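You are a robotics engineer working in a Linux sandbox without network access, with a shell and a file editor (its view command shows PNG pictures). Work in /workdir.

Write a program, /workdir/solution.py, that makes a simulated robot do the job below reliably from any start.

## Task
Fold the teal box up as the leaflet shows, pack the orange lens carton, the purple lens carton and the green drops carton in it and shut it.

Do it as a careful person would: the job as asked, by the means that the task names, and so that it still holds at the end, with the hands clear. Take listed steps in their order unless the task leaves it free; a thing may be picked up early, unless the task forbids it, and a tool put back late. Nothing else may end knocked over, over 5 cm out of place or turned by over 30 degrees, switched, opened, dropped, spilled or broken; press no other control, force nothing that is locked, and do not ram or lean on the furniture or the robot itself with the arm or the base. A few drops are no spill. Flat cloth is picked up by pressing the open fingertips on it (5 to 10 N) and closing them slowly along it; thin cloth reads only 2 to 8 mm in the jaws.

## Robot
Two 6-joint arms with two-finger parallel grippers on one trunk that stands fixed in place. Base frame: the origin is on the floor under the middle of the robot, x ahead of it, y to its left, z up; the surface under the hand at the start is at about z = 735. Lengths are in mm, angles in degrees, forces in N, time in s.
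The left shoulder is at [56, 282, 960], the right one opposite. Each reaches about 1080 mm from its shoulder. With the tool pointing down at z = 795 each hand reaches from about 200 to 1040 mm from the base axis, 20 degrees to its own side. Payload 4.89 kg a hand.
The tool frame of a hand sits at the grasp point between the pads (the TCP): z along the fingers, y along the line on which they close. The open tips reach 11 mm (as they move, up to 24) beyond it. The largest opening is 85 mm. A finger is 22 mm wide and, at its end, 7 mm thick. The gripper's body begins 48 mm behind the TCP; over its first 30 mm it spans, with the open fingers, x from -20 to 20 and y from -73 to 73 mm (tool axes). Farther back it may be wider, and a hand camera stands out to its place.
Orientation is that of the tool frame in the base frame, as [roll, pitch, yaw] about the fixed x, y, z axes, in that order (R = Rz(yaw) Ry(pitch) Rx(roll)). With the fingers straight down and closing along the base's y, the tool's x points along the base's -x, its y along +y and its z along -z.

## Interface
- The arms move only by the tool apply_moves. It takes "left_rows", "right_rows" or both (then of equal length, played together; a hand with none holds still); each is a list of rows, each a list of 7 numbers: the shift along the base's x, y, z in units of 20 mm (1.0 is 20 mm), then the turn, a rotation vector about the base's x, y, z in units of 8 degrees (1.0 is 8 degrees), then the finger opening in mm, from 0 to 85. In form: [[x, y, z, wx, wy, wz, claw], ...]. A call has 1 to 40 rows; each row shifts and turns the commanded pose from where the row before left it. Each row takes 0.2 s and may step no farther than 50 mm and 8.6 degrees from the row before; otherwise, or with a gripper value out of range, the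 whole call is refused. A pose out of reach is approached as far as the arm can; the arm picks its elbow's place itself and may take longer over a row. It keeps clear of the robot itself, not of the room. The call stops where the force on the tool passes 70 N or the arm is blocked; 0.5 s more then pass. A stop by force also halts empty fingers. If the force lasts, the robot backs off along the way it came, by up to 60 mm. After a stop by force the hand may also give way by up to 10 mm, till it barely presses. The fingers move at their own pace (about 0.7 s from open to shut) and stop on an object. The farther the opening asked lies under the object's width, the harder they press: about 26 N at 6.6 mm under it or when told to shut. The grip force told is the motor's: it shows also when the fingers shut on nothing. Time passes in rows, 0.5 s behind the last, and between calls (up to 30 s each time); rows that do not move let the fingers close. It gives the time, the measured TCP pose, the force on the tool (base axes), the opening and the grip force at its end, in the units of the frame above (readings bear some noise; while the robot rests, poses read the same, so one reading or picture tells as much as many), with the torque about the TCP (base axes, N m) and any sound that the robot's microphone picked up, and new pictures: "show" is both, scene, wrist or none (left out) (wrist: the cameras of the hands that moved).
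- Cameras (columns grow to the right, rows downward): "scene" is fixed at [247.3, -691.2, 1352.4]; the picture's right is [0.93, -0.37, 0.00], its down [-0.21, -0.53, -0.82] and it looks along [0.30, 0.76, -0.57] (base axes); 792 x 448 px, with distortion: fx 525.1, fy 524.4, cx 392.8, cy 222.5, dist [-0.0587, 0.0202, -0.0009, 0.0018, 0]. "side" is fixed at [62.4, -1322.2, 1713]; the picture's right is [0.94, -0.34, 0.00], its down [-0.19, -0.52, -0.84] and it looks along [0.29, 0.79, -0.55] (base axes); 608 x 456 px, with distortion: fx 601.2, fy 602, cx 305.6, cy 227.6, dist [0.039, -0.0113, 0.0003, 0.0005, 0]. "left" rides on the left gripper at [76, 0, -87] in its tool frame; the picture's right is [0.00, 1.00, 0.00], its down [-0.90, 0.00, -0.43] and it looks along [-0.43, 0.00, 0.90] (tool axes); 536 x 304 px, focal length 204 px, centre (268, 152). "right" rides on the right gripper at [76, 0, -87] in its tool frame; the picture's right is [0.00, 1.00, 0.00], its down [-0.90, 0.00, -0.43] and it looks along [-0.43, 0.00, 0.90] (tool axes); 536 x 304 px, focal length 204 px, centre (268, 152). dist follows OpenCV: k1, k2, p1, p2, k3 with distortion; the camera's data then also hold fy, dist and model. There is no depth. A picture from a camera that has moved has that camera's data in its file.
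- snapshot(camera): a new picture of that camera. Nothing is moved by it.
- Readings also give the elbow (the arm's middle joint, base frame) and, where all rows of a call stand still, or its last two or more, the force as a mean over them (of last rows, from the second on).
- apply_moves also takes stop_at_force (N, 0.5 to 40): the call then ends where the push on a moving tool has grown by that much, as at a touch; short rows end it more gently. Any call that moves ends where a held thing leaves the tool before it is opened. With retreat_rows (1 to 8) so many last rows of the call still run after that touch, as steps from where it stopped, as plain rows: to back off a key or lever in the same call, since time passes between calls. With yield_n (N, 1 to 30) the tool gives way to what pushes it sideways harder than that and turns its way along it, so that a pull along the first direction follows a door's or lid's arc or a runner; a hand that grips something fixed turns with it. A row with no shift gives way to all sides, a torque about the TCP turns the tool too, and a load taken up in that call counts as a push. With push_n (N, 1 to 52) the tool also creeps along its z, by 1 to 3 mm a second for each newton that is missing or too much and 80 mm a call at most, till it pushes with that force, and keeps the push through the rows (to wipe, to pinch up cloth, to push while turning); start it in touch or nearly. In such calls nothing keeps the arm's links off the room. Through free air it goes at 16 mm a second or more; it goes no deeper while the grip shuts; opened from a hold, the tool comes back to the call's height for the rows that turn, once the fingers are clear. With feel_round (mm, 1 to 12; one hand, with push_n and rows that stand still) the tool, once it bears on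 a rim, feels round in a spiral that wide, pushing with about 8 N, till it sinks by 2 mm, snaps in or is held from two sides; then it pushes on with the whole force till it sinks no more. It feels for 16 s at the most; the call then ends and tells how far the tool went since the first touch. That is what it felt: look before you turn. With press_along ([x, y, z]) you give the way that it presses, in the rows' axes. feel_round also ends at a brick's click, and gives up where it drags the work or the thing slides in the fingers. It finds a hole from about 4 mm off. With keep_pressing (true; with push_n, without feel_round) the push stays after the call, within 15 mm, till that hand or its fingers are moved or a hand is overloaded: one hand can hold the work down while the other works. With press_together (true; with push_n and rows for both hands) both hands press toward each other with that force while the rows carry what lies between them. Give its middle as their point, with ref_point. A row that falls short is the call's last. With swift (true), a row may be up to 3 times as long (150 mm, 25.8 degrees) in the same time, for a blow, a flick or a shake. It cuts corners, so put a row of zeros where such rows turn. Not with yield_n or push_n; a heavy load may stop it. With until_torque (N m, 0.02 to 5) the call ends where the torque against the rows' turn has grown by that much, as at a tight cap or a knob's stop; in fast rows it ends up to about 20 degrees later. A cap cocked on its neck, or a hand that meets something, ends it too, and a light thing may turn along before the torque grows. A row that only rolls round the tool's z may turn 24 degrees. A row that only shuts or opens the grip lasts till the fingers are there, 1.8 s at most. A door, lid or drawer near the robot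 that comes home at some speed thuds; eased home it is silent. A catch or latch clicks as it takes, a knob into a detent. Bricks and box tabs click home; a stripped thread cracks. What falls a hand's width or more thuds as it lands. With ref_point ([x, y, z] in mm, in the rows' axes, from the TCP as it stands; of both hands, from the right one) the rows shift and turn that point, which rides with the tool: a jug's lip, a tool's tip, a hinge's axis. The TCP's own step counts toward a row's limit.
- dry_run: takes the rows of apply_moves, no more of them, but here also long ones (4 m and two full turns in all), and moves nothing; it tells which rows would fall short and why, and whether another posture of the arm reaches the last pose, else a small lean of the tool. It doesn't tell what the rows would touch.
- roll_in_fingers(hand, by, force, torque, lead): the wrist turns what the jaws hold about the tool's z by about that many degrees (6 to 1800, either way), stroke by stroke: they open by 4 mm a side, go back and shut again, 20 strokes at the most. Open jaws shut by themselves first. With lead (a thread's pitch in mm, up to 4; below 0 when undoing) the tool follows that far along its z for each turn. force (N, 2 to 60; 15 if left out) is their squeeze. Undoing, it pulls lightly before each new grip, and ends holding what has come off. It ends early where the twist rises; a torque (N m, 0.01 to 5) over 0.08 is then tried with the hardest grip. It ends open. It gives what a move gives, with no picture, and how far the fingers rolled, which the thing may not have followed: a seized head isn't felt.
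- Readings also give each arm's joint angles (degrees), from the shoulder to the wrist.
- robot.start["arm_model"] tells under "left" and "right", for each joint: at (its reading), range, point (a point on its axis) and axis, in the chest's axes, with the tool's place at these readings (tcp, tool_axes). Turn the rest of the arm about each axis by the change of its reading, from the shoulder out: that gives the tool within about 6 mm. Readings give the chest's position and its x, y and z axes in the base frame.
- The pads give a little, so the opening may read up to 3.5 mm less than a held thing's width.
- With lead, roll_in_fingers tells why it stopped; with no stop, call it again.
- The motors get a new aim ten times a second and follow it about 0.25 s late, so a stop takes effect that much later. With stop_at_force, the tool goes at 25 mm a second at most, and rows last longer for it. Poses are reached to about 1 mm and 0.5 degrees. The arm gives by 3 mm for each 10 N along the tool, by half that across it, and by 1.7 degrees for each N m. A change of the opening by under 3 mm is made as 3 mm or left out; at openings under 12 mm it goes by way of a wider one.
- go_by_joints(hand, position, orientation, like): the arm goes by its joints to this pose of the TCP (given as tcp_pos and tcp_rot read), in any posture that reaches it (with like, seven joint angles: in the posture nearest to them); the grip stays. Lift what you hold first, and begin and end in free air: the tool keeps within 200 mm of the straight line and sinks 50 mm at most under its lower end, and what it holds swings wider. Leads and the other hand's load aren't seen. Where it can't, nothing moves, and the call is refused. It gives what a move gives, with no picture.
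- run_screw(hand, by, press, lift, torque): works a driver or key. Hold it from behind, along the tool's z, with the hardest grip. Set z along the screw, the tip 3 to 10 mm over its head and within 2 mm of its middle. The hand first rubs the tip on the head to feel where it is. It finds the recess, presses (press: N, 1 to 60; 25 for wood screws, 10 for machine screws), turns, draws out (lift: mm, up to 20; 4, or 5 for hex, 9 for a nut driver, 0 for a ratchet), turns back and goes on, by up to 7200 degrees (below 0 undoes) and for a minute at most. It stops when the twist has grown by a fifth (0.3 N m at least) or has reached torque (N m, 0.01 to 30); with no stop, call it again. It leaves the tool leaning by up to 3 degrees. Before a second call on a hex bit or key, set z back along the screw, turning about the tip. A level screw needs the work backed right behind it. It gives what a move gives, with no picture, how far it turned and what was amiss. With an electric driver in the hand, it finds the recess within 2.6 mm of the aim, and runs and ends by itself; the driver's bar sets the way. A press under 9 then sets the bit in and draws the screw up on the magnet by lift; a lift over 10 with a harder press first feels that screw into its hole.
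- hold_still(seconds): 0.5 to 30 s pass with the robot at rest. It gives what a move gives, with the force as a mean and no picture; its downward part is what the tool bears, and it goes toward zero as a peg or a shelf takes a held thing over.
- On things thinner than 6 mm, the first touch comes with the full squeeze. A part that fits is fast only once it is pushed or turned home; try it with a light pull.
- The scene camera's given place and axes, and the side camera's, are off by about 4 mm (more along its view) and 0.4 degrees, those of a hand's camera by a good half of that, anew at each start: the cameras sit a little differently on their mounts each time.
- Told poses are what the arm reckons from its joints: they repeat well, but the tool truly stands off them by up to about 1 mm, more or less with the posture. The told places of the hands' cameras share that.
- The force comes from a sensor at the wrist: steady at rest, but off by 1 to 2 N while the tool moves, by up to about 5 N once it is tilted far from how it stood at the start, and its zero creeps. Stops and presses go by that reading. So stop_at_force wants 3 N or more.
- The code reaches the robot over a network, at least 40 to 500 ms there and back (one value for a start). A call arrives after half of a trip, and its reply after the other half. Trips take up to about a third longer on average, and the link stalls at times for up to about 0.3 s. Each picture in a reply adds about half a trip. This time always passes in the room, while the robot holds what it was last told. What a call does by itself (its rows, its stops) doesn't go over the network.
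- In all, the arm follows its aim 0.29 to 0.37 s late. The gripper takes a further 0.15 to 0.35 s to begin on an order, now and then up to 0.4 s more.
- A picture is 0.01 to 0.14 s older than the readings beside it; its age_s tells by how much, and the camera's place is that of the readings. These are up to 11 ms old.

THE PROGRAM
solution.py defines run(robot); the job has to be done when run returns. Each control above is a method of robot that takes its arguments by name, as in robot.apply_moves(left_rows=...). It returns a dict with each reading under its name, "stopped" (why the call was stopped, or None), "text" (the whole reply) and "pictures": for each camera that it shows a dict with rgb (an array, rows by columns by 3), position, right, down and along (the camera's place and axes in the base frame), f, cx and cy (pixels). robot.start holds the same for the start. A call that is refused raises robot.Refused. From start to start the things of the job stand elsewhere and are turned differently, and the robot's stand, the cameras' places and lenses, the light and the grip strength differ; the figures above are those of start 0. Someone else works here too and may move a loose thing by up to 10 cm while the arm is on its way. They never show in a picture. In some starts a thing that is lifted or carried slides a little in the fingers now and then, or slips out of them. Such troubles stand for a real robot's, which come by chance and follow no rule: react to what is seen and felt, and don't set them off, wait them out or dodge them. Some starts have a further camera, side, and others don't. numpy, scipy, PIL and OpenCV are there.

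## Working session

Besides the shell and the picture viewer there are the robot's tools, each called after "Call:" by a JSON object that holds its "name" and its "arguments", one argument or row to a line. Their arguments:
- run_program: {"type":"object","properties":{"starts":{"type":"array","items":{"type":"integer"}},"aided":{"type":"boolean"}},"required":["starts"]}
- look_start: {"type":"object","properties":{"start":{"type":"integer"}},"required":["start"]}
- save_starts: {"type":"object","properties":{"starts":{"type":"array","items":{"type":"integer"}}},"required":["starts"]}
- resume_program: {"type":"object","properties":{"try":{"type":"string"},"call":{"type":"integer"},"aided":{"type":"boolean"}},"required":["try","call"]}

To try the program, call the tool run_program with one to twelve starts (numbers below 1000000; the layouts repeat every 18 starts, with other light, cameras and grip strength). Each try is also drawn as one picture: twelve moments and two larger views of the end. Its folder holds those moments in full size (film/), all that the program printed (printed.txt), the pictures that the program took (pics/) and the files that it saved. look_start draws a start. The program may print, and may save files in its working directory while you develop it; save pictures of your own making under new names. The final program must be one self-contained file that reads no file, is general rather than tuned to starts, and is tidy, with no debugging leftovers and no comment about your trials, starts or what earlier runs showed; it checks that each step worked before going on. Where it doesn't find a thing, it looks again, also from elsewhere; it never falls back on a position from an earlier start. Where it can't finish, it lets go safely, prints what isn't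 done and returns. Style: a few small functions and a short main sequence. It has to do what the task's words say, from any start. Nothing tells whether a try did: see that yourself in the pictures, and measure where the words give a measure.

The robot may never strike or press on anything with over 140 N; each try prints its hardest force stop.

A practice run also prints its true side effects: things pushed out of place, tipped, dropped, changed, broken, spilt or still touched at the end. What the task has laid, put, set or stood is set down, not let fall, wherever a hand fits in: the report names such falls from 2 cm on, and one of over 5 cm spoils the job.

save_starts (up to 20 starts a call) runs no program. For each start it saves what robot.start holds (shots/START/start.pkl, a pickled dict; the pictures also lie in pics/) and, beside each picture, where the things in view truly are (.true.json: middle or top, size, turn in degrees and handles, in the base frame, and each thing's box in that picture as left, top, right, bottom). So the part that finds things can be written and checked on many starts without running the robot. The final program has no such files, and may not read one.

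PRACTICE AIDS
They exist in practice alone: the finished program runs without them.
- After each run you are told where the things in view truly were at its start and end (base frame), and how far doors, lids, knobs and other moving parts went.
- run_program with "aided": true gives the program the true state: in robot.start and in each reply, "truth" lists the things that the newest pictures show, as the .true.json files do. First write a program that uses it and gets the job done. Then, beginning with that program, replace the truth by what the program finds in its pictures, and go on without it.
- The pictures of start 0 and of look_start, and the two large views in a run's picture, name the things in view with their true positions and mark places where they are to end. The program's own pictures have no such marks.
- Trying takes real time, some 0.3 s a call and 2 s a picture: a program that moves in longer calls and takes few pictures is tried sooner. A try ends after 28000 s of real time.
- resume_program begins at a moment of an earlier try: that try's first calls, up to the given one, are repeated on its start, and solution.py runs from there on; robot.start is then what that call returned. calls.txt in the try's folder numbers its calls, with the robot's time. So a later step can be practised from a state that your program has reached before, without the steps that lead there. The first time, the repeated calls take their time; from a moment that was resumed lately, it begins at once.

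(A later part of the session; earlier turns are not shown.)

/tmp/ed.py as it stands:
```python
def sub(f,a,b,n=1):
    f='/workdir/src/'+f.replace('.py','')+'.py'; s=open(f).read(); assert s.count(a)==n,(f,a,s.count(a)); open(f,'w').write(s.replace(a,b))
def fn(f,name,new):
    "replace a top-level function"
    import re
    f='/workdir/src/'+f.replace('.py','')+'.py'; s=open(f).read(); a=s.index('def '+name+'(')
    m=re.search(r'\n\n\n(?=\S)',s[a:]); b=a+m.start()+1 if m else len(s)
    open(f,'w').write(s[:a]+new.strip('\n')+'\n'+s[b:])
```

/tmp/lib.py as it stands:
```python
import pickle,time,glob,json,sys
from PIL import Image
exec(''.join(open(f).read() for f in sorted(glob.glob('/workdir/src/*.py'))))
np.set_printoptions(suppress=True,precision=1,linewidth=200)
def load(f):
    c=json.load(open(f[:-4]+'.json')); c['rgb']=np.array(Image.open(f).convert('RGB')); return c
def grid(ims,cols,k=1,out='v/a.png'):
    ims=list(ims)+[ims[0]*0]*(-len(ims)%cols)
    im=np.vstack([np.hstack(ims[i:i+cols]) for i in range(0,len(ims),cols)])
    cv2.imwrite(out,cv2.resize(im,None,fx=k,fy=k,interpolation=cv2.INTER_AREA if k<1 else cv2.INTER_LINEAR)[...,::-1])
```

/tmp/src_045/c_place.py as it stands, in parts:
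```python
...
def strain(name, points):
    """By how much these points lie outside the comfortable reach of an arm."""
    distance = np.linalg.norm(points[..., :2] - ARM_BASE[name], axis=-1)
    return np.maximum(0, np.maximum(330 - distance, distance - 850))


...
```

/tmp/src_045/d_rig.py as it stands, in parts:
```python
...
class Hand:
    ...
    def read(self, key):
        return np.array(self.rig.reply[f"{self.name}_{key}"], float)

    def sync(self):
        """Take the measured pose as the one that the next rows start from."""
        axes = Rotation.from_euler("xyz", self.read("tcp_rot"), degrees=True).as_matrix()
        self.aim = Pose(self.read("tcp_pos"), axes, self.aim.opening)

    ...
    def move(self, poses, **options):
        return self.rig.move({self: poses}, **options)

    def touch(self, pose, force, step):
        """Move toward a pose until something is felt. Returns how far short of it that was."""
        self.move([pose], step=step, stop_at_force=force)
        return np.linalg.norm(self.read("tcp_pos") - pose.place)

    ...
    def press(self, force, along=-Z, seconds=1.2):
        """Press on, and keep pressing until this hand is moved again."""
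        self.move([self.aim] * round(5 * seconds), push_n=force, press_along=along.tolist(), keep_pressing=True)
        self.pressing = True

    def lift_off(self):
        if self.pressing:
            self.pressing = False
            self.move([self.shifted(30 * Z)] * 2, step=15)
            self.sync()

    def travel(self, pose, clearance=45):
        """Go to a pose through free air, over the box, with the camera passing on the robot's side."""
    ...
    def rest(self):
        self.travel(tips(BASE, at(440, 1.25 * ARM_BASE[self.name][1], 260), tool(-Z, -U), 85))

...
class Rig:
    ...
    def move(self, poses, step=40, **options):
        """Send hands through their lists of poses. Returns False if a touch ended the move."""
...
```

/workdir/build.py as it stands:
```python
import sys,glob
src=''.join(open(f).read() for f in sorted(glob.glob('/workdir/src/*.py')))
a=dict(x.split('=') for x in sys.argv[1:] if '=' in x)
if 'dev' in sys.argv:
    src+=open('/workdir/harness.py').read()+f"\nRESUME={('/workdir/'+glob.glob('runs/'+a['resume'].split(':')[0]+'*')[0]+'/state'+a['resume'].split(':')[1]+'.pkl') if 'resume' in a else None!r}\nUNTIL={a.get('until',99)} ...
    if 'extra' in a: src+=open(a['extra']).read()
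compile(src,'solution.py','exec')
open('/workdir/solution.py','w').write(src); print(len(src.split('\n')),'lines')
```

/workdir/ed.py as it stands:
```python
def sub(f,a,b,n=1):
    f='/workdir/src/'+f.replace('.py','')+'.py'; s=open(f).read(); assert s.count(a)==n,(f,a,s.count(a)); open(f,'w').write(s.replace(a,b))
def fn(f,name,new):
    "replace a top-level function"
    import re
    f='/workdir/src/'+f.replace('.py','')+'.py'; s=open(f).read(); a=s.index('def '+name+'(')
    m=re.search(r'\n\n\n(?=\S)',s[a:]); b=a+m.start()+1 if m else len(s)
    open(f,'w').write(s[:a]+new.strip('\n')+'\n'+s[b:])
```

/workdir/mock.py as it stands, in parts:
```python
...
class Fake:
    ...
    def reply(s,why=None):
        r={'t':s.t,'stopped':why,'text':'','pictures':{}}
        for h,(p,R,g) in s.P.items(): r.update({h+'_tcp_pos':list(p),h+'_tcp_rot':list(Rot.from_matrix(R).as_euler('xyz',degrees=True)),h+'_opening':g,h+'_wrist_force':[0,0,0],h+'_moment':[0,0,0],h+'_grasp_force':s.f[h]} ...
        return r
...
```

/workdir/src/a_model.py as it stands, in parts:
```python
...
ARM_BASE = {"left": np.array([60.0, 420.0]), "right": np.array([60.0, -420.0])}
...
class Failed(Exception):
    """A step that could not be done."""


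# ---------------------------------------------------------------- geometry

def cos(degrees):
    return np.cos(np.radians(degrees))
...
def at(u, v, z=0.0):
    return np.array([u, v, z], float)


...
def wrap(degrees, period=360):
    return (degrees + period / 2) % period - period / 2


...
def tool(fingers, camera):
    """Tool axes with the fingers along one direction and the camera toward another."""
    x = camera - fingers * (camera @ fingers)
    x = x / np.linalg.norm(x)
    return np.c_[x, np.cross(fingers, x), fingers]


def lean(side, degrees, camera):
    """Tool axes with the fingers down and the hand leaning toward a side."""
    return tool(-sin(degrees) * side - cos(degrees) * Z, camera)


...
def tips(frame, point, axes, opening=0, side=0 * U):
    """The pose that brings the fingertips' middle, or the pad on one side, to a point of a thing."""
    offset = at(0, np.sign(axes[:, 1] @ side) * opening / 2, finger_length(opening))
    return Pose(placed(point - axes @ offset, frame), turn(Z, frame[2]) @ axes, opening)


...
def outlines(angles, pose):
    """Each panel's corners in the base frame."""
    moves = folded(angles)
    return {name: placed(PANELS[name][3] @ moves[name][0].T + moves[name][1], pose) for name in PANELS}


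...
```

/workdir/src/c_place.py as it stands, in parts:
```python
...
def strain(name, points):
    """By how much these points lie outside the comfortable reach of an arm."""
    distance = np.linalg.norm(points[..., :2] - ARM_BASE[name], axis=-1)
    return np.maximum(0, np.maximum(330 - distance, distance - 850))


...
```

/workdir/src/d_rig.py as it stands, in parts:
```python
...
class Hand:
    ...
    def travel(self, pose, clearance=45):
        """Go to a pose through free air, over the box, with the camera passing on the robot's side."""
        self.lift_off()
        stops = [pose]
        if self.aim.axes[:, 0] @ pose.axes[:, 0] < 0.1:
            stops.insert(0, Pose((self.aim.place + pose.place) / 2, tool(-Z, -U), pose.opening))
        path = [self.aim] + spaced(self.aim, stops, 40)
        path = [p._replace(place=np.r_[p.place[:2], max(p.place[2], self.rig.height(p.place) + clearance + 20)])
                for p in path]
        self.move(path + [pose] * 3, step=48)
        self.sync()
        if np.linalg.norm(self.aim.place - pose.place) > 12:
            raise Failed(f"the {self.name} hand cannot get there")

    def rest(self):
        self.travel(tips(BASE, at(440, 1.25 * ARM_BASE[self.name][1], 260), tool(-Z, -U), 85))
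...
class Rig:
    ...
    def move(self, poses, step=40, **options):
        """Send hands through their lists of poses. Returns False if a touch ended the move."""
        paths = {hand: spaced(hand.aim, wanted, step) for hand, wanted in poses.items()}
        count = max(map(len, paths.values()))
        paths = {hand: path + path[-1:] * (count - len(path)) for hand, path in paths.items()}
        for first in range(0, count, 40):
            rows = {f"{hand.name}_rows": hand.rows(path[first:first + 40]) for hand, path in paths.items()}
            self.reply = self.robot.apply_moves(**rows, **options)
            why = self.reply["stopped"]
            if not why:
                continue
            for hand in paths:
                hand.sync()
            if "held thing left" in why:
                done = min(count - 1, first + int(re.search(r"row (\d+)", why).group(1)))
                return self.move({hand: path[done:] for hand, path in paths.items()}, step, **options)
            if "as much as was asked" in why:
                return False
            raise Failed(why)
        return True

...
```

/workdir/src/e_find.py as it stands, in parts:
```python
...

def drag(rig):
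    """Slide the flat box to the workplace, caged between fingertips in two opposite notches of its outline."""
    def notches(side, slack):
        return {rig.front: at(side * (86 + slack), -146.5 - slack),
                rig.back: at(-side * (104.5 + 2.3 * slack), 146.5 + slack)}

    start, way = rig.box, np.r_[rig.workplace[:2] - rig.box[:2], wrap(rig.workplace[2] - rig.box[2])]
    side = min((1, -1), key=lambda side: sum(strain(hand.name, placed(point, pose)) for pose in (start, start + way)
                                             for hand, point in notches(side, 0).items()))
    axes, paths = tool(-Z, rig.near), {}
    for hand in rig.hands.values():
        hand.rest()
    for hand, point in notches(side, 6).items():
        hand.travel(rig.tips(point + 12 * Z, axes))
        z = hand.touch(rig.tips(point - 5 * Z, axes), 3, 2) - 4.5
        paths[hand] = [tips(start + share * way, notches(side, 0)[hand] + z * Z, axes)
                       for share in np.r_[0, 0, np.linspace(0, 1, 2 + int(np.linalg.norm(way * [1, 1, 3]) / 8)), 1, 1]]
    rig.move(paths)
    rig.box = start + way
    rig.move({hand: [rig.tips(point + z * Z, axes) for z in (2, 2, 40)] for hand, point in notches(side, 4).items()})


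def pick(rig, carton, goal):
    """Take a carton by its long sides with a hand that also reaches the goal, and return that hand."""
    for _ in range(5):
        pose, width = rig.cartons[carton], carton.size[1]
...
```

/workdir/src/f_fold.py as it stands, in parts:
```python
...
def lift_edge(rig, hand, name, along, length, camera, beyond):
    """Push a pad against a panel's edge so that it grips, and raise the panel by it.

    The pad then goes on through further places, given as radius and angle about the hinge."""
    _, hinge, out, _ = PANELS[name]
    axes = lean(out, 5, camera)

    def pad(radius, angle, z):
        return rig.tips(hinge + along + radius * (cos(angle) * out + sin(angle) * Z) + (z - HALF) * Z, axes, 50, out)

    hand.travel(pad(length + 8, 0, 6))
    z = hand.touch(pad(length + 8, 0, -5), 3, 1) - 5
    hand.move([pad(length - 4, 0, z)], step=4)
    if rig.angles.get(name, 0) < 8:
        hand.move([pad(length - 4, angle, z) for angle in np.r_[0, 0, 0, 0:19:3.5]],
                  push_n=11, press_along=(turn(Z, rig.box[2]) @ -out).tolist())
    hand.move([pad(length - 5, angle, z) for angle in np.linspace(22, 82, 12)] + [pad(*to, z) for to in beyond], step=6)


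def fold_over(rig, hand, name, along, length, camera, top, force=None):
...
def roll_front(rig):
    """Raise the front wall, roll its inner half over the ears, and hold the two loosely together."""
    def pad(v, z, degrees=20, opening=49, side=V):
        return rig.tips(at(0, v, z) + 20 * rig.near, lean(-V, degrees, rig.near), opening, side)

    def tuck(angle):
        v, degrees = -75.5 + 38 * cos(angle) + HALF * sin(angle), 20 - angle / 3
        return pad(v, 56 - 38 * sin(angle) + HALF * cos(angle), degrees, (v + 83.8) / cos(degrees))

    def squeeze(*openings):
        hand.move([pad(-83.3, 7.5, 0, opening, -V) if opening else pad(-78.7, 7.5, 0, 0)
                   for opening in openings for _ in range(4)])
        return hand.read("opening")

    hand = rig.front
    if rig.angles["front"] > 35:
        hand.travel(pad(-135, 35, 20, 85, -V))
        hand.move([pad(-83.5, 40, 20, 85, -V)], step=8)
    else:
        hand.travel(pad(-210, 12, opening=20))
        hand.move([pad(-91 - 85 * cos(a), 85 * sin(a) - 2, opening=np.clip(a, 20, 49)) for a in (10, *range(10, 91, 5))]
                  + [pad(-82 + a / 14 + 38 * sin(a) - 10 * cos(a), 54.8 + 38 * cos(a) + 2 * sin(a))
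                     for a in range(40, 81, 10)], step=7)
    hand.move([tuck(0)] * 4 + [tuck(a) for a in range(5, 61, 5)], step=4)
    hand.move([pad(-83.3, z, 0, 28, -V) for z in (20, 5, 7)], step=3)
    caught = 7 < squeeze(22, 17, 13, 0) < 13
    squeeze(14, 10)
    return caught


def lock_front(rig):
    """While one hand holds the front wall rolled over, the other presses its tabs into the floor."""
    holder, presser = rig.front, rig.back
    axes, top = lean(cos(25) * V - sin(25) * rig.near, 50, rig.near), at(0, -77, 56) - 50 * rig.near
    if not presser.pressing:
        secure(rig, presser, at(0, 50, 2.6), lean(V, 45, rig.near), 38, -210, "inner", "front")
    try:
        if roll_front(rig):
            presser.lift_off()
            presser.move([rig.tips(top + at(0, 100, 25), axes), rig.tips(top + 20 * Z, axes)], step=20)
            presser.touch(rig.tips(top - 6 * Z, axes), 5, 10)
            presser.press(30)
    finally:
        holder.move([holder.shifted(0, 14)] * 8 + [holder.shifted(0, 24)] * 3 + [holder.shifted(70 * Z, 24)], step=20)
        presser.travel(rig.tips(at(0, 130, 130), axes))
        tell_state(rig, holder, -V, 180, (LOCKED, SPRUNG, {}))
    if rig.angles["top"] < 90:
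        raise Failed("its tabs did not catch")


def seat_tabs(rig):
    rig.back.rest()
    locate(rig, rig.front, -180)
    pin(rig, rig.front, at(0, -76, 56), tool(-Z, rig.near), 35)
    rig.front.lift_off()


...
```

```bash
cd /workdir; for s in 18 21 25 26 30 35; do echo "# $s"; awk '/===== 1 /{exit} /SNAP/{ if(w){print "   after:", $4,$5,$6,$7; w=0}; last=$4" "$5" "$6" "$7} /choose_workplace/{print "  ",$0} / drag:/{ if(!w) {print "   before:", last;} print "  ",substr($0,1,150); w=1}' runs/046_start$s/log.txt | cut -c1-140; grep "click" runs/046_start$s/log.txt | cut -c1-120; done
```

```text
# 18
         choose_workplace [440. -30.   0.] 0.4s
   before: [433.0, 164.0, 736.0] -35.0
   57 t156 drag:638 l[-51.2 -96.1   2.7] F[-0.1  2.8  7.2] g0.0/20 e2.2 | r[ 272.  -229.     1.1] F[-0.3 -0.4  0. ] g0.0/25 e0.4 
   58 t158 drag:640 l[-114.   150.4   39.9] F[ 0.3 -0.3 -0.5] g0.0/24 e0.3 | r[  89.2 -150.6   39.8] F[ 0.1 -1.  -0.3] g0.0/24 e0.8 
   after: [441.0, 23.0, 737.0] -1.0
   before: [441.0, 23.0, 737.0] -1.0
   72 t200 drag:638 l[-105.3   88.8    2.8] F[0.9 2.7 5.5] g0.0/20 e2.0 | r[  93.6 -198.5    1.4] F[0.3 0.  0.3] g0.0/22 e0.3 
   73 t202 drag:640 l[-113.9  150.6   39.7] F[ 0.   0.4 -0.8] g0.0/23 e0.4 | r[  89.4 -149.6   40.2] F[ 0.1 -0.2  0. ] g0.0/22 e1.1 
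   after: [435.0, -17.0, 737.0] 1.0
   before: [435.0, -17.0, 737.0] 1.0
   87 t245 drag:638 l[-96.5 132.8   1.9] F[-0.7  1.9  5.1] g0.0/24 e1.5 | r[  93.3 -160.2    1.3] F[-0.4  0.1 -0.1] g0.0/24 e0.3 
   88 t246 drag:640 l[-112.7  151.    40. ] F[-0.2 -0.7 -1.1] g0.0/24 e1.0 | r[  89.8 -150.3   39.7] F[ 0.6 -0.4 -0.3] g0.0/24 e0.4 
   after: [437.0, -23.0, 737.0] 1.0
191 t568 press<lock_front:879 l[ 50.6 -76.9  60.1] F[1.6 0.2 3.2] g0.0/22 e3.5 LEFT heard: click, click
# 21
         choose_workplace [410. -40.   0.] 0.2s
         choose_workplace [410. -40.   0.] 0.4s
   before: [398.0, 132.0, 736.0] -25.0
   72 t204 drag:638 l[120.8  28.8   3.3] F[-0.1  3.   7.6] g0.0/30 e2.6 | r[  69.3 -317.     0.2] F[-0.2  0.1 -0.2] g0.0/22 e0.3 
   73 t205 drag:640 l[113.4 150.5  40. ] F[-0.3  0.1 -0.1] g0.0/31 e0.4 | r[ -90.6 -150.4   39.6] F[ 0.2 -0.1 -0.2] g0.0/22 e0.7 
   after: [418.0, -22.0, 737.0] -2.0
   before: [418.0, -22.0, 737.0] -2.0
   87 t249 drag:638 l[-111.2  127.9    2.9] F[1.2 1.6 5.2] g0.0/32 e2.1 | r[  87.8 -158.7   -0.1] F[ 0.4  0.2 -0.5] g0.0/32 e0.5 
   88 t250 drag:640 l[-114.   150.6   39.5] F[-0.3 -0.3  0. ] g0.0/32 e0.6 | r[  89.3 -150.2   40.2] F[ 0.1 -0.5 -0.3] g0.0/32 e0.7 
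   after: [409.0, -33.0, 737.0] -1.0
191 t581 lock_front:881 r[-19.9 -78.6  78. ] F[ 0.3 -0.8  0.4] g24.1 e0.3  heard: click, click
# 25
         choose_workplace [460. -30.   0.] 0.2s
   before: [463.0, 311.0, 736.0] -36.0
   57 t148 drag:638 l[  -2.5 -152.     3. ] F[-0.8  4.   9. ] g0.0/24 e2.5 | r[ 307.5 -313.7    1. ] F[-0.  -0.1 -0.3] g0.0/28 e0.4 
   58 t151 drag:638 l[  24.9 -220.     3. ] F[-0.3  3.3  7.3] g0.0/24 e2.5 | r[ 350.9 -346.5    1. ] F[ 0.1  0.4 -0.8] g0.0/28 e0.4 
   59 t153 drag:640 l[-114.3  150.3   40. ] F[0.9 0.6 0.5] g0.0/21 e0.5 | r[  90.3 -150.5   40.8] F[-0.1 -0.3 -0.8] g0.0/28 e0.8 
   after: [466.0, 41.0, 737.0] 6.0
   before: [466.0, 41.0, 737.0] 6.0
   73 t209 drag:638 l[-102.8   86.6    0.1] F[-0.  -0.1 -0.2] g0.0/21 e0.7 | r[  57.9 -223.7    1. ] F[-0.2  0.4 -1.4] g0.0/28 e0.4 
   74 t211 drag:640 l[-113.8  151.3   39.9] F[0.5 0.3 0.3] g0.0/21 e0.9 | r[  89.8 -150.7   39.7] F[ 0.2  0.  -1.3] g0.0/28 e0.5 
   after: [460.0, -27.0, 737.0] 1.0
177 t511 press<lock_front:879 l[ 51.1 -77.1  59.9] F[-2.9  1.8 29.8] g0.0/28 e5.3  heard: click, click
# 26
         choose_workplace [440. -70.   0.] 0.4s
   before: [421.0, 273.0, 736.0] 11.0
   57 t158 drag:638 l[  88.3 -159.     2.8] F[0.3 3.5 7.5] g0.0/34 e2.0 | r[-146.9 -417.8    1. ] F[-0.2  0.6 -0.5] g0.0/31 e0.6 
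   58 t160 drag:638 l[  84.7 -218.4    2.8] F[1.2 2.8 7.1] g0.0/34 e2.2 | r[-158.  -468.4    0.3] F[ 0.1  0.7 -0.1] g0.0/32 e0.4 
   59 t162 drag:640 l[114.2 150.3  39.3] F[-0.1 -0.1 -0.1] g0.0/34 e1.0 | r[ -90.3 -150.4   40.3] F[-0.3  0.1 -0.6] g0.0/32 e0.6 
   after: [440.0, 44.0, 737.0] -16.0
   before: [440.0, 44.0, 737.0] -16.0
   73 t221 drag:638 l[-109.8    2.     2.8] F[-0.2  2.4  7.2] g0.0/34 e2.4 | r[ 151.5 -229.3    0.7] F[-0.4  0.4  0. ] g0.0/24 e0.2 
   74 t222 drag:640 l[-112.8  150.2   40.1] F[-0.4  0.1 -0.3] g0.0/31 e0.8 | r[  89.7 -150.6   39.9] F[-0.1  0.  -0.1] g0.0/24 e0.4 
   after: [439.0, -41.0, 737.0] -1.0
   before: [439.0, -41.0, 737.0] -1.0
   88 t263 drag:638 l[-108.2  114.2    0.5] F[-0.1  0.1  0. ] g0.0/35 e0.4 | r[  87.5 -174.9    0.1] F[ 0.4  1.  -0.2] g0.0/35 e0.6 
   89 t265 drag:640 l[-113.8  150.2   40. ] F[-0.1  0.1 -0.4] g0.0/35 e0.4 | r[  90.1 -151.3   40.2] F[ 0.   0.1 -0.4] g0.0/34 e0.8 
   after: [440.0, -67.0, 737.0] 0.0
# 30
         choose_workplace [480. -30.   0.] 0.1s
   before: [605.0, 62.0, 736.0] 3.0
   57 t151 drag:638 l[-227.7   67.1    1.2] F[-0.   1.  -0.3] g0.0/25 e0.4 | r[ -53.3 -237.4   -0.3] F[ 0.1 -0.1  0.5] g0.0/26 e1.4 
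   58 t153 drag:640 l[-114.1  150.7   39.8] F[-0.5 -0.  -0.3] g0.0/24 e0.5 | r[  90.1 -151.5   39.7] F[-0.3  0.2  0.1] g0.0/27 e1.0 
   after: [485.0, -30.0, 737.0] -2.0
161 t466 press<lock_front:879 l[ 51.  -78.   60.1] F[-6.5  1.9 29.3] g0.0/25 e5.2  heard: click, click
# 35
         choose_workplace [710.  90. 180.] 0.1s
   before: [743.0, 220.0, 736.0] -174.0
   57 t160 drag:638 l[-54.6 -12.7   4.3] F[ 0.1 -2.3  6. ] g0.0/24 e2.4 | r[165.6 259.    0.4] F[-0.7 -0.5 -0.5] g0.0/27 e0.7 
   58 t162 drag:640 l[ -89.8 -150.3   39.7] F[ 0.4  0.2 -0.8] g0.0/26 e0.4 | r[113.8 151.   39.9] F[ 0.1 -0.1 -0.5] g0.0/27 e0.6 
   after: [730.0, 140.0, 737.0] -178.0
   before: [730.0, 140.0, 737.0] -178.0
   72 t204 drag:638 l[-70.  -97.9   4. ] F[-0.9 -2.2  4.6] g0.0/23 e2.1 | r[132.3 186.8   0.3] F[-0.5 -0.6 -0.7] g0.0/20 e0.8 
   73 t205 drag:640 l[ -89.7 -150.3   39.5] F[ 0.3  0.3 -0.2] g0.0/27 e0.6 | r[113.8 149.8  39.9] F[-0.  -0.5 -0.9] g0.0/20 e0.7 
   after: [721.0, 111.0, 737.0] -178.0
   before: [721.0, 111.0, 737.0] -178.0
   87 t248 drag:638 l[ -79.  -125.9    4.1] F[-0.7 -2.   4. ] g0.0/24 e2.2 | r[119.7 161.7   0.4] F[-0.7  0.  -0.7] g0.0/27 e0.4 
   88 t249 drag:640 l[ -89.8 -150.3   39.9] F[-0.3  0.2 -0.4] g0.0/27 e0.3 | r[114.2 150.6  39.6] F[-0.5 -0.6 -0.8] g0.0/27 e0.8 
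   after: [717.0, 97.0, 737.0] -179.0
191 t564 press<lock_front:879 r[-51.  -77.5  59.5] F[ 5.   3.9 27.6] g0.0/27 e4.7  heard: click, click
```

```bash
cd /workdir; grep -h "out of reach" runs/04[46]*/log.txt | sed -E 's/^[0-9]+ t[0-9]+ //; s/ [lr]\[.* e/ e/' | cut -c1-200 | sort | uniq -c | sort -rn | head; echo; cat runs/046*/log.txt | grep -A2 "touch<lift_edge" | grep -v "^--" | sed -E 's/^[0-9]+ t[0-9]+ //' | awk '{printf "%s", $0; if(NR%3==0) printf "\n"; else printf " || "}' | sed -E 's/(touch<)?lift_edge:[0-9]+ //g; s/ +/ /g; s/ g[0-9.\/]+//g' | cut -c1-170
```

```text
      4 withdraw:554 end (1 is at the shoulder); short by 14.0 mm and 1.0 degrees)
      3 travel<feel:618 end (1 is at the shoulder); short by 1.0 mm and 6.0 degrees)
      1 withdraw:553 e28.4  left hand out of reach, approached as far as the arm can: row 3 (row 3: the arm would meet the other arm; short by 13.0 mm and 0.0 degrees)
      1 withdraw:553 e26.1  left hand out of reach, approached as far as the arm can: row 3 (row 3: the arm would meet the other arm; short by 11.0 mm and 0.0 degrees)
      1 withdraw:553 e25.2  left hand out of reach, approached as far as the arm can: row 4 (row 4: the arm would meet the other arm; short by 12.0 mm and 0.0 degrees)
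      1 withdraw:553 e25.0  left hand out of reach, approached as far as the arm can: row 3 (row 3: the arm would meet the other arm; short by 10.0 mm and 0.0 degrees)
      1 withdraw:553 e23.4  left hand out of reach, approached as far as the arm can: row 3 (row 3: the arm would meet the other arm; short by 8.0 mm and 0.0 degrees)
      1 travel<feel:618 end (1 is at the shoulder); short by 2.0 mm and 6.0 degrees)
      1 touch<pick:659 e37.6  left hand out of reach, approached as far as the arm can: row 1 (row 1: the arm would meet the other arm; short by 9.0 mm and 0.0 degrees)
      1 touch<pick:659 e37.1  left hand out of reach, approached as far as the arm can: row 1 (row 1: the arm would meet the other arm; short by 9.0 mm and 0.0 degrees)

r[112.2 -14.9 4.2] F[ 0.3 -0.3 -0.1] e6.9 TOUCH || r[103.2 -14.6 5. ] F[ 7.3 0.1 -0.7] e3.0 || r[ 99.9 -14.8 19.6] F[ 9.6 -0.4 -1.6] e1.9 
r[-111.7 -15.1 3.8] F[-0.2 -0.5 0.4] e6.6 TOUCH || r[-102.9 -15. 3.1] F[-7.4 2.2 0.6] e2.8 || r[-99.6 -15.4 16.7] F[-8.9 -0.8 -2.3] e2.6 
r[ -0.2 -175.2 3.9] F[-0.4 -0.4 0.2] e6.6 TOUCH || r[ 0.8 -166.8 3.7] F[ 0.2 -11.3 0.2] e3.3 || r[ 0.6 -164.7 18.6] F[-0.9 -9.8 0.8] e3.4 
l[ 99.9 230.4 2.6] F[-1.3 0.1 2.1] e5.4 TOUCH || l[ 90.7 229.7 3.7] F[ 7.5 -0.7 -0.9] e3.0 || l[ 88.3 229.5 15.5] F[ 9.6 -0.2 -2.5] e2.5 
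l[-100. 230.2 3.2] F[-0.6 -0.6 -0.8] e5.9 TOUCH || l[-90. 230. 2.5] F[-8. -0.3 0.2] e2.3 || l[-88. 230.2 13.1] F[-8.9 1.1 -2.6] e3.0 
l[ 0.4 314.1 3. ] F[ 0. -0.8 -0.5] e5.9 TOUCH || l[ 0.4 305.9 2.7] F[0.7 5.5 0.7] e2.8 || l[ 0.3 303.3 14.5] F[ 1.4 10.4 -1. ] e2.1 
r[112.1 -14.5 2.5] F[ 0.5 -0.4 0.8] e5.2 TOUCH || r[103.7 -15.5 2.7] F[8.6 0.1 0.4] e3.5 || r[101.3 -15.5 16.7] F[ 9.3 0.2 -1.4] e3.4 
r[-112.2 -14.8 2.5] F[ 0.1 -0.1 0.5] e5.4 TOUCH || r[-102.7 -14.9 2.5] F[-7.6 2. 0.4] e2.5 || r[-99.4 -15.6 15.8] F[-9.3 -0.1 -1.8] e2.2 
r[ -0.2 -175.2 2.7] F[ 0.2 -0.8 0.6] e5.4 TOUCH || r[ 0.9 -166.2 2.9] F[ 1.5 -10.5 0.1] e2.7 || r[ 0.3 -164. 17.4] F[ 1.7 -9.9 1.1] e2.7 
l[ 99.4 229.3 3.2] F[-0.1 0.2 0. ] e6.2 TOUCH || l[ 91.2 229.9 4.3] F[ 8.3 -2. -0.6] e3.5 || l[ 89.3 230. 15.3] F[ 9.3 -0.5 -2.2] e3.4 
l[-99.2 230.2 3.3] F[-0.7 -0.1 0.2] e6.0 TOUCH || l[-90.5 230. 3. ] F[-7.9 -0.1 0.5] e2.7 || l[-88.1 230.4 13.5] F[-9.5 1.3 -2. ] e2.9 
l[ -0.8 314.3 3.4] F[-0.2 -0.3 0.1] e6.2 TOUCH || l[ 0.8 305.3 3.5] F[-0.3 4.2 -0.4] e2.2 || l[ 1. 302.8 15.3] F[-0.9 9.1 -0.9] e1.7 
r[112.3 -15.2 2.8] F[-0.5 0. -0.2] e5.7 TOUCH || r[103. -15.1 3.2] F[ 6.8 -1.7 -0.1] e2.9 || r[100.5 -15.1 17.4] F[ 9.8 0.2 -1.2] e2.5 
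r[-112.2 -15.5 3.3] F[-0.7 -0.2 -0.5] e6.1 TOUCH || r[-103.1 -14.8 2.8] F[-8.8 -0.2 -0.7] e2.8 || r[-100.2 -15. 16.5] F[-8.9 0.6 -2.7] e2.7 
r[ -0.3 -174.6 3. ] F[-0.5 0.6 -0.4] e5.9 TOUCH || r[ -0.1 -166.7 2.7] F[ -1.3 -10.3 0. ] e3.2 || r[ -0.2 -164.7 17.6] F[-2.2 -8.9 0.5] e3.5 
l[ 99.5 230. 3.2] F[ 0.9 -0.1 0. ] e6.1 TOUCH || l[ 90.9 230.5 4.5] F[ 8.7 1.5 -0.7] e3.4 || l[ 88.7 230.7 15.1] F[ 9.7 0.6 -2. ] e3.0 
l[-100.4 229.7 3.2] F[ 0.1 -0.4 -0.2] e6.0 TOUCH || l[-90.4 230.6 2.4] F[-8.8 -1.2 -0.1] e2.8 || l[-88.3 231.2 13.4] F[-8.4 1.3 -2.9] e3.3 
l[ -0.1 315.2 3.1] F[-0.1 0.5 0.5] e5.9 TOUCH || l[ 1.2 305.3 3.4] F[-0.1 7.4 -0.4] e2.3 || l[ 1. 302.9 15.2] F[1.2 9.5 0. ] e1.8 
r[112.1 -15. 2.8] F[ 0.8 -0.6 0.4] e5.6 TOUCH || r[102.7 -14.9 3.6] F[ 5.4 -0.1 0.2] e2.5 || r[100. -15. 17.6] F[ 8.7 -0.9 -1.2] e2.0 
r[-112.7 -15.4 2.8] F[-0.3 0.1 -0.3] e5.6 TOUCH || r[-103.4 -14.8 3. ] F[-10.4 1.4 2.1] e3.1 || r[-100.6 -15.3 15.9] F[-9.6 0.2 -2.3] e3.2 
r[ -0.7 -175.2 2.9] F[ 0.2 -0.9 0.1] e5.7 TOUCH || r[ 0.6 -166.6 2.8] F[ -0.4 -10.4 -0.1] e3.1 || r[ 1. -164.2 18.4] F[ 0.2 -10.5 1. ] e3.0 
r[111.6 -14.6 2.3] F[-0.6 0.3 0.7] e5.1 TOUCH || r[104.1 -15.1 3.1] F[8.5 0.3 0.7] e3.8 || r[101.5 -15.2 17. ] F[ 8.7 0.8 -1.9] e3.4 
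r[-112.9 -14.6 2.7] F[-0.4 0.4 0.4] e5.6 TOUCH || r[-102.1 -15.5 2.5] F[-8.3 0.4 0.7] e1.9 || r[-99.2 -15.7 16.1] F[-8.6 0.3 -2.2] e2.0 
r[ -0.3 -175.3 2.9] F[-0.4 0.1 0.5] e5.7 TOUCH || r[ 0.7 -167.1 2.5] F[ 0.5 -11.1 0.4] e3.6 || r[ 0.5 -164.9 17.6] F[ 0.7 -9.2 1. ] e3.6 
l[ 99.6 230.6 3.9] F[0.4 0.1 0. ] e6.7 TOUCH || l[ 88.6 229.8 6. ] F[2.1 0.3 2.9] e2.2 || l[ 71.4 230. 15.4] F[-0.1 0.2 -0.8] e14.4 
l[ 99.4 230.4 3.8] F[-0.3 -0. 0.1] e6.6 TOUCH || l[ 90.3 229.6 4.3] F[ 8.5 -0.5 -0.8] e2.6 || l[ 88. 229.8 16.3] F[ 9.5 -0.9 -2.3] e2.1 
l[-98.9 230.6 3.7] F[-0.4 0.2 0.4] e6.6 TOUCH || l[-91. 229.9 3. ] F[-7.6 0.4 0.3] e3.3 || l[-88.6 230.1 13.8] F[-9.7 0.4 -2.8] e3.4 
l[ 0.4 315.7 3.9] F[-0.5 0.8 0. ] e6.7 TOUCH || l[ -0.2 305.2 4.2] F[-0.3 8.5 -0.8] e1.9 || l[ -0.3 303.3 15.3] F[-0.7 9.3 -1.4] e2.0 
l[111.4 -16. 3.9] F[-0.5 0.3 1.4] e6.7 TOUCH || l[103.2 -15.2 3.7] F[ 7.2 -2.2 2.2] e3.0 || l[100.1 -15.2 16.4] F[ 8. -0.3 -2.3] e3.2 
l[-112.2 -15.7 4.3] F[-0.2 -0.3 0.5] e7.0 TOUCH || l[-103.4 -14.5 5.4] F[-9.8 -0.1 -1. ] e3.4 || l[-101.4 -14.6 18.9] F[-9.2 0.4 -2.3] e3.5 
l[ -0.4 -176.2 4.1] F[-0.3 0.6 1. ] e6.9 TOUCH || l[ -0.1 -166.6 3.8] F[ -0.6 -10.6 -0.5] e3.0 || l[ 0.1 -164.3 19.1] F[ 0.1 -10.2 0.6] e2.8 
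r[ 99.7 230.5 2.3] F[-1.3 -1.4 1.1] e5.0 TOUCH || r[ 91.2 230. 2.3] F[8.8 1.3 1.8] e3.4 || r[ 88.4 230.1 12.3] F[ 8.1 1. -2.8] e3.4 
r[-100.1 230.4 2.1] F[-0.5 0. 0.5] e4.9 TOUCH || r[-90.3 230.1 2.9] F[-8.4 -0.5 -0.7] e2.6 || r[-88. 230.1 14.7] F[-10.6 -0.6 -2. ] e2.1 
r[ -0.4 315. 2.6] F[-1.6 0.1 -0.3] e5.3 TOUCH || r[ -0.3 304.7 2.3] F[ 0.2 5.5 -0.5] e1.6 || r[ -0.4 302.4 13.7] F[-1.6 10.3 -1. ] e1.6 
```

```bash
cd /workdir; python3 - <<'E'
exec(open('/workdir/ed.py').read())
sub('a_model','''    """A step that could not be done."""
''','''    """A step that could not be done."""


class OutOfReach(Failed):
    """An arm fell short of where it was sent."""
''')
sub('d_rig','''        self.lift_off()
        stops = [pose]
''','''        self.lift_off()
        self.sync()
        stops = [pose]
''')
sub('d_rig','''        self.move(path + [pose] * 3, step=48)
        self.sync()
        if np.linalg.norm(self.aim.place - pose.place) > 12:
            raise Failed(f"the {self.name} hand cannot get there")
''','''        try:
            self.move(path + [pose] * 3, step=48)
        except OutOfReach:
            self.move([pose] * 3)
        self.sync()
''')
sub('d_rig','''            if not why:
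                continue
            for hand in paths:
                hand.sync()
''','''            if not why and "out of reach" not in self.reply["text"]:
                continue
            for hand in paths:
                hand.sync()
            if not why:
                raise OutOfReach("it is out of reach")
''')
sub('c_place','''    return np.maximum(0, np.maximum(330 - distance, distance - 850))
''','''    across = -np.sign(ARM_BASE[name][1]) * points[..., 1]
    return np.maximum(0, np.maximum(330 - distance, distance - 850)) + 2 * np.maximum(0, across - 200)
''')
sub('f_fold','''    z = hand.touch(pad(length + 8, 0, -5), 3, 1) - 5
''','''    z = hand.touch(pad(length + 8, 0, -5), 3, 1) - 5.8
''')
sub('f_fold','''@ -out).tolist())
''','''@ -out).tolist())
        if np.linalg.norm(hand.read("tcp_pos") - hand.aim.place) > 8:
            raise Failed("the finger slipped over the edge")
''')
sub('f_fold','presser.press(30)','presser.press(45)')
sub('f_fold','tool(-Z, rig.near), 35)','tool(-Z, rig.near), 45)')
sub('f_fold','    squeeze(14, 10)\n','    squeeze(14, 14, 10)\n')
fn('e_find','drag','''
def drag(rig):
    """Slide the flat box to the workplace, caged between two finger pads in opposite notches of its outline."""
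    def pad(hand, pose, side, slack, z):
        point, out = (at(84.5, -149), at(0.71, -0.71)) if hand is rig.front else (at(-103, 149), at(-0.92, 0.38))
        point, out = point * [side, 1, 1], out * [side, 1, 1]
        camera = np.cross(out, Z) * np.sign(np.cross(out, Z) @ rig.near)
        return tips(pose, point + slack * out + z * Z, lean(out, 5, camera), 54, out)

    start, way = rig.box, np.r_[rig.workplace[:2] - rig.box[:2], wrap(rig.workplace[2] - rig.box[2])]
    hands, paths = (rig.front, rig.back), {}
    side = min((1, -1), key=lambda side: sum(strain(hand.name, pad(hand, pose, side, 0, 0).place)
                                             for pose in (start, start + way) for hand in hands))
    shares = np.r_[0, 0, np.linspace(0, 1, 2 + int(np.linalg.norm(way * [1, 1, 3]) / 8)), 1, 1]
    for hand in hands:
        hand.rest()
    for hand in hands:
        hand.travel(pad(hand, start, side, 14, 12))
        z = hand.touch(pad(hand, start, side, 14, -5), 3, 2) - 5.5
        hand.move([pad(hand, start, side, 0, z)], step=4)
        paths[hand] = [pad(hand, start + share * way, side, 0, z) for share in shares]
    rig.move(paths)
    rig.box = start + way
    rig.move({hand: [pad(hand, rig.box, side, 8, z) for z in (2, 2, 40)] for hand in hands})
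''')
E
python3 - <<'E'
import os; os.chdir('/workdir')
exec(open('/tmp/lib.py').read())
import numpy as np
def dist(p):
    best=1e9
    for c in outlines({}, (0,0,0)).values():
        d=cv2.pointPolygonTest(np.float32(c[:,:2]),(float(p[0]),float(p[1])),True); best=min(best,-d)
    return round(best,1)
for point,out in ((at(84.5,-149),at(.71,-.71)),(at(-103,149),at(-.92,.38))):
    x=np.cross(out,Z)
    for slack in (0,14): print(slack,[dist(point+slack*out+k*11*x) for k in (-1,1)])
E
python3 build.py dev; python3 mock.py | tail -3
```

```text
0 [3.2, 4.1]
14 [13.1, 14.6]
0 [0.9, 1.2]
14 [6.7, 7.5]
1141 lines
done
t 803.5999999999995
```

```bash
cd /workdir; sed -i 's/at(84.5, -149), at(0.71/at(82.5, -147), at(0.71/' src/e_find.py; python3 build.py dev
```

```text
1141 lines
```

Call:
{"name": "run_program", "arguments": {
  "starts": [22,23,24,27,28,29,31,32,34,21,26],
  "aided": true
}}

```text
start 22: the program ran to its end; ended at 1140 s after 393 calls; force stops 0; side effects: none; picture: runs/047_start22/film.png
truly, at the start (base frame, mm): teal box middle [470.0, 240.0, 736.0], turned 13.0 degrees; orange lens carton middle [420.0, -185.0, 744.0], turned -81.0 degrees; teal box inside top [470.0, 242.0, 738.0], turned 13.0 degrees; purple lens carton middle [516.0, -77.0, 744.0], turned 136.0 degrees; green drops carton middle [313.0, -8.0, 744.0], turned -5.0 degrees; box leaflet middle [758.0, 276.0, 868.0], turned -80.0 degrees; teal box right back ear middle [546.0, 368.0, 736.0], turned to 0.0 degrees (shut 90.0, open 0.0); teal box right lid wing middle [510.0, 470.0, 736.0], turned to 0.0 degrees (shut 90.0, open 0.0); teal box right side middle [571.0, 264.0, 736.0], turned to -0.0 degrees (shut 90.0, open 0.0); teal box back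 wall middle [445.0, 345.0, 736.0], turned to -0.0 degrees (shut 90.0, open 0.0); teal box lid middle [421.0, 445.0, 736.0], turned to 0.0 degrees (shut 90.0, open 0.0); teal box right front ear middle [596.0, 159.0, 736.0], turned to -0.0 degrees (shut 90.0, open 0.0); teal box lid flap middle [398.0, 541.0, 736.0], turned to 0.0 degrees (shut 90.0, open 0.0); teal box left back ear middle [345.0, 320.0, 736.0], turned to 0.0 degrees (shut 90.0, open 0.0); teal box left lid wing middle [331.0, 427.0, 736.0], turned to 0.0 degrees (shut 90.0, open 0.0); teal box front wall middle [496.0, 135.0, 736.0], turned to -0.0 degrees (shut 90.0, open 0.0)
truly, at the end (base frame, mm): teal box middle [448.0, -108.0, 736.0], turned -2.0 degrees; orange lens carton middle [490.0, -127.0, 747.0], turned -93.0 degrees; teal box inside top [448.0, -107.0, 738.0], turned -2.0 degrees; purple lens carton middle [430.0, -126.0, 747.0], turned -92.0 degrees; green drops carton middle [448.0, -58.0, 747.0], turned 178.0 degrees; teal box lid flap middle [454.0, 144.0, 875.0], turned to 52.8 degrees (shut 90.0, open 0.0); teal box wall top middle [445.0, -187.0, 790.0], turned to 87.5 degrees (shut 90.0, open 0.0); teal box front wall middle [445.0, -190.0, 763.0], turned to 89.5 degrees (shut 90.0, open 0.0); teal box right front ear middle [493.0, -188.0, 763.0], turned to 89.6 degrees (shut 90.0, open 0.0); teal box inner wall middle [445.0, -183.0, 764.0], turned to 91.7 degrees (shut 90.0, open 0.0); teal box left front ear middle [398.0, -186.0, 763.0], turned to 89.6 degrees (shut 90.0, open 0.0); box leaflet middle [758.0, 276.0, 868.0], turned -80.0 degrees
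truly, parts that move: teal box right back ear turns from 90 (shut) to 0 (open) degrees: 0 at the start, -23.6 to 150.7 on the way, 88 at the end; teal box right lid wing turns from 90 (shut) to 0 (open) degrees: 0 at the start, 0 to 162.2 on the way, 90.2 at the end; teal box right side turns from 90 (shut) to 0 (open) degrees: -0 at the start, -0 to 144.9 on the way, 89.3 at the end; teal box back wall turns from 90 (shut) to 0 (open) degrees: -0 at the start, -1.5 to 87 on the way, 34.9 at the end; teal box lid turns from 90 (shut) to 0 (open) degrees: 0 at the start, -0.9 to 1.6 on the way, -0.9 at the end; teal box right front ear turns from 90 (shut) to 0 (open) degrees: -0 at the start, -23.6 to 150.7 on the way, 89.6 at the end; teal box lid flap turns from 90 (shut) to 0 (open) degrees: 0 at the start, 0 to 97.1 on the way, 52.8 at the end; teal box left back ear turns from 90 (shut) to 0 (open) degrees: 0 at the start, -21.5 to 152.2 on the way, 89.2 at the end
Could not shut the lid: the box was not felt where it had been seen
Could not shut the lid: the box was not felt where it had been seen
Could not shut the lid: the box was not felt where it had been seen
Could not shut the lid: the box was not felt where it had been seen
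Could not shut the lid: the box was not felt where it had been seen
Not done: shut the lid

start 23: the program ran to its end; ended at 1002 s after 336 calls; force stops 0; side effects: none; picture: runs/047_start23/film.png
truly, at the start (base frame, mm): teal box middle [606.0, 109.0, 736.0], turned -9.0 degrees; orange lens carton middle [530.0, -340.0, 744.0], turned -175.0 degrees; teal box inside top [606.0, 111.0, 738.0], turned -9.0 degrees; purple lens carton middle [346.0, -192.0, 744.0], turned 86.0 degrees; green drops carton middle [446.0, -219.0, 744.0], turned 165.0 degrees; teal box left side middle [504.0, 124.0, 736.0], turned to -0.0 degrees (shut 90.0, open 0.0); teal box left back ear middle [520.0, 231.0, 736.0], turned to 0.0 degrees (shut 90.0, open 0.0); teal box back wall middle [622.0, 216.0, 736.0], turned to -0.0 degrees (shut 90.0, open 0.0); teal box left front ear middle [488.0, 18.0, 736.0], turned to -0.0 degrees (shut 90.0, open 0.0); teal box front wall middle [590.0, 2.0, 736.0], turned to -0.0 degrees (shut 90.0, open 0.0); teal box right side middle [708.0, 94.0, 736.0], turned to -0.0 degrees (shut 90.0, open 0.0); teal box wall top middle [585.0, -28.0, 736.0], turned to -0.0 degrees (shut 90.0, open 0.0); teal box left lid wing middle [546.0, 335.0, 736.0], turned to 0.0 degrees (shut 90.0, open 0.0); teal box right back ear middle [723.0, 200.0, 736.0], turned to 0.0 degrees (shut 90.0, open 0.0); teal box lid middle [637.0, 318.0, 736.0], turned to 0.0 degrees (shut 90.0, open 0.0); teal box inner wall middle [581.0, -57.0, 736.0], turned to -0.0 degrees (shut 90.0, open 0.0)
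truly, at the end (base frame, mm): teal box middle [494.0, -28.0, 736.0], turned -1.0 degrees; orange lens carton middle [536.0, -47.0, 747.0], turned -93.0 degrees; teal box inside top [494.0, -27.0, 738.0], turned -1.0 degrees; purple lens carton middle [476.0, -46.0, 747.0], turned 88.0 degrees; green drops carton middle [495.0, 23.0, 747.0], turned -2.0 degrees; teal box wall top middle [492.0, -107.0, 789.0], turned to 90.9 degrees (shut 90.0, open 0.0); teal box right front ear middle [540.0, -108.0, 763.0], turned to 89.6 degrees (shut 90.0, open 0.0); teal box front wall middle [492.0, -110.0, 763.0], turned to 89.5 degrees (shut 90.0, open 0.0); teal box lid flap middle [493.0, -99.0, 767.0], turned to 87.0 degrees (shut 90.0, open 0.0); teal box inner wall middle [492.0, -103.0, 763.0], turned to 88.3 degrees (shut 90.0, open 0.0); teal box left front ear middle [445.0, -106.0, 763.0], turned to 89.6 degrees (shut 90.0, open 0.0); teal box right back ear middle [543.0, 49.0, 763.0], turned to 89.5 degrees (shut 90.0, open 0.0); teal box back wall middle [496.0, 54.0, 763.0], turned to 87.7 degrees (shut 90.0, open 0.0); teal box lid middle [494.0, -21.0, 789.0], turned to 92.7 degrees (shut 90.0, open 0.0); teal box right lid wing middle [566.0, -26.0, 769.0], turned to 90.1 degrees (shut 90.0, open 0.0); teal box right side middle [571.0, -30.0, 763.0], turned to 89.3 degrees (shut 90.0, open 0.0)
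truly, parts that move: teal box left side turns from 90 (shut) to 0 (open) degrees: -0 at the start, -0 to 143.4 on the way, 89.6 at the end; teal box left back ear turns from 90 (shut) to 0 (open) degrees: 0 at the start, -20.2 to 151.2 on the way, 89.5 at the end; teal box back wall turns from 90 (shut) to 0 (open) degrees: -0 at the start, -1.4 to 90.5 on the way, 87.7 at the end; teal box left front ear turns from 90 (shut) to 0 (open) degrees: -0 at the start, -20.2 to 151.2 on the way, 89.6 at the end; teal box front wall turns from 90 (shut) to 0 (open) degrees: -0 at the start, -0 to 90.6 on the way, 89.5 at the end; teal box right side turns from 90 (shut) to 0 (open) degrees: -0 at the start, -0 to 144 on the way, 89.3 at the end; teal box wall top turns from 90 (shut) to 0 (open) degrees: -0 at the start, -0.1 to 93.1 on the way, 90.9 at the end; teal box left lid wing turns from 90 (shut) to 0 (open) degrees: 0 at the start, 0 to 160.6 on the way, 94.2 at the end
done

start 24: the program ran to its end; ended at 899 s after 348 calls; force stops 0; side effects: none; picture: runs/047_start24/film.png
truly, at the start (base frame, mm): teal box middle [502.0, 185.0, 736.0], turned -27.0 degrees; orange lens carton middle [509.0, -169.0, 744.0], turned -154.0 degrees; teal box inside top [503.0, 187.0, 738.0], turned -27.0 degrees; purple lens carton middle [323.0, -148.0, 744.0], turned 112.0 degrees; green drops carton middle [618.0, -68.0, 744.0], turned -14.0 degrees; teal box back wall middle [551.0, 282.0, 736.0], turned to -0.0 degrees (shut 90.0, open 0.0); teal box lid middle [598.0, 373.0, 736.0], turned to 0.0 degrees (shut 90.0, open 0.0); teal box right back ear middle [643.0, 234.0, 736.0], turned to 0.0 degrees (shut 90.0, open 0.0); teal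 box left back ear middle [459.0, 328.0, 736.0], turned to 0.0 degrees (shut 90.0, open 0.0); teal box right lid wing middle [682.0, 334.0, 736.0], turned to 0.0 degrees (shut 90.0, open 0.0); teal box left lid wing middle [517.0, 419.0, 736.0], turned to 0.0 degrees (shut 90.0, open 0.0); teal box right side middle [594.0, 138.0, 736.0], turned to -0.0 degrees (shut 90.0, open 0.0); teal box left side middle [410.0, 232.0, 736.0], turned to -0.0 degrees (shut 90.0, open 0.0); teal box lid flap middle [643.0, 461.0, 736.0], turned to 0.0 degrees (shut 90.0, open 0.0); teal box front wall middle [453.0, 89.0, 736.0], turned to -0.0 degrees (shut 90.0, open 0.0); teal box right front ear middle [545.0, 43.0, 736.0], turned to -0.0 degrees (shut 90.0, open 0.0)
truly, at the end (base frame, mm): teal box middle [489.0, -22.0, 736.0], turned 0.0 degrees; orange lens carton middle [532.0, -41.0, 747.0], turned 89.0 degrees; teal box inside top [489.0, -20.0, 738.0], turned 0.0 degrees; purple lens carton middle [472.0, -40.0, 747.0], turned 90.0 degrees; green drops carton middle [487.0, 32.0, 747.0], turned -180.0 degrees; teal box wall top middle [489.0, -100.0, 789.0], turned to 91.7 degrees (shut 90.0, open 0.0); teal box right front ear middle [537.0, -100.0, 763.0], turned to 89.6 degrees (shut 90.0, open 0.0); teal box front wall middle [489.0, -104.0, 763.0], turned to 89.5 degrees (shut 90.0, open 0.0); teal box lid flap middle [489.0, -92.0, 768.0], turned to 87.4 degrees (shut 90.0, open 0.0); teal box inner wall middle [489.0, -96.0, 763.0], turned to 87.5 degrees (shut 90.0, open 0.0); teal box left front ear middle [442.0, -100.0, 763.0], turned to 89.6 degrees (shut 90.0, open 0.0); teal box right back ear middle [536.0, 57.0, 763.0], turned to 89.5 degrees (shut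 90.0, open 0.0); teal box back wall middle [489.0, 61.0, 763.0], turned to 87.6 degrees (shut 90.0, open 0.0); teal box lid middle [489.0, -15.0, 790.0], turned to 92.3 degrees (shut 90.0, open 0.0); teal box right lid wing middle [561.0, -18.0, 769.0], turned to 90.4 degrees (shut 90.0, open 0.0); teal box right side middle [566.0, -21.0, 763.0], turned to 89.5 degrees (shut 90.0, open 0.0)
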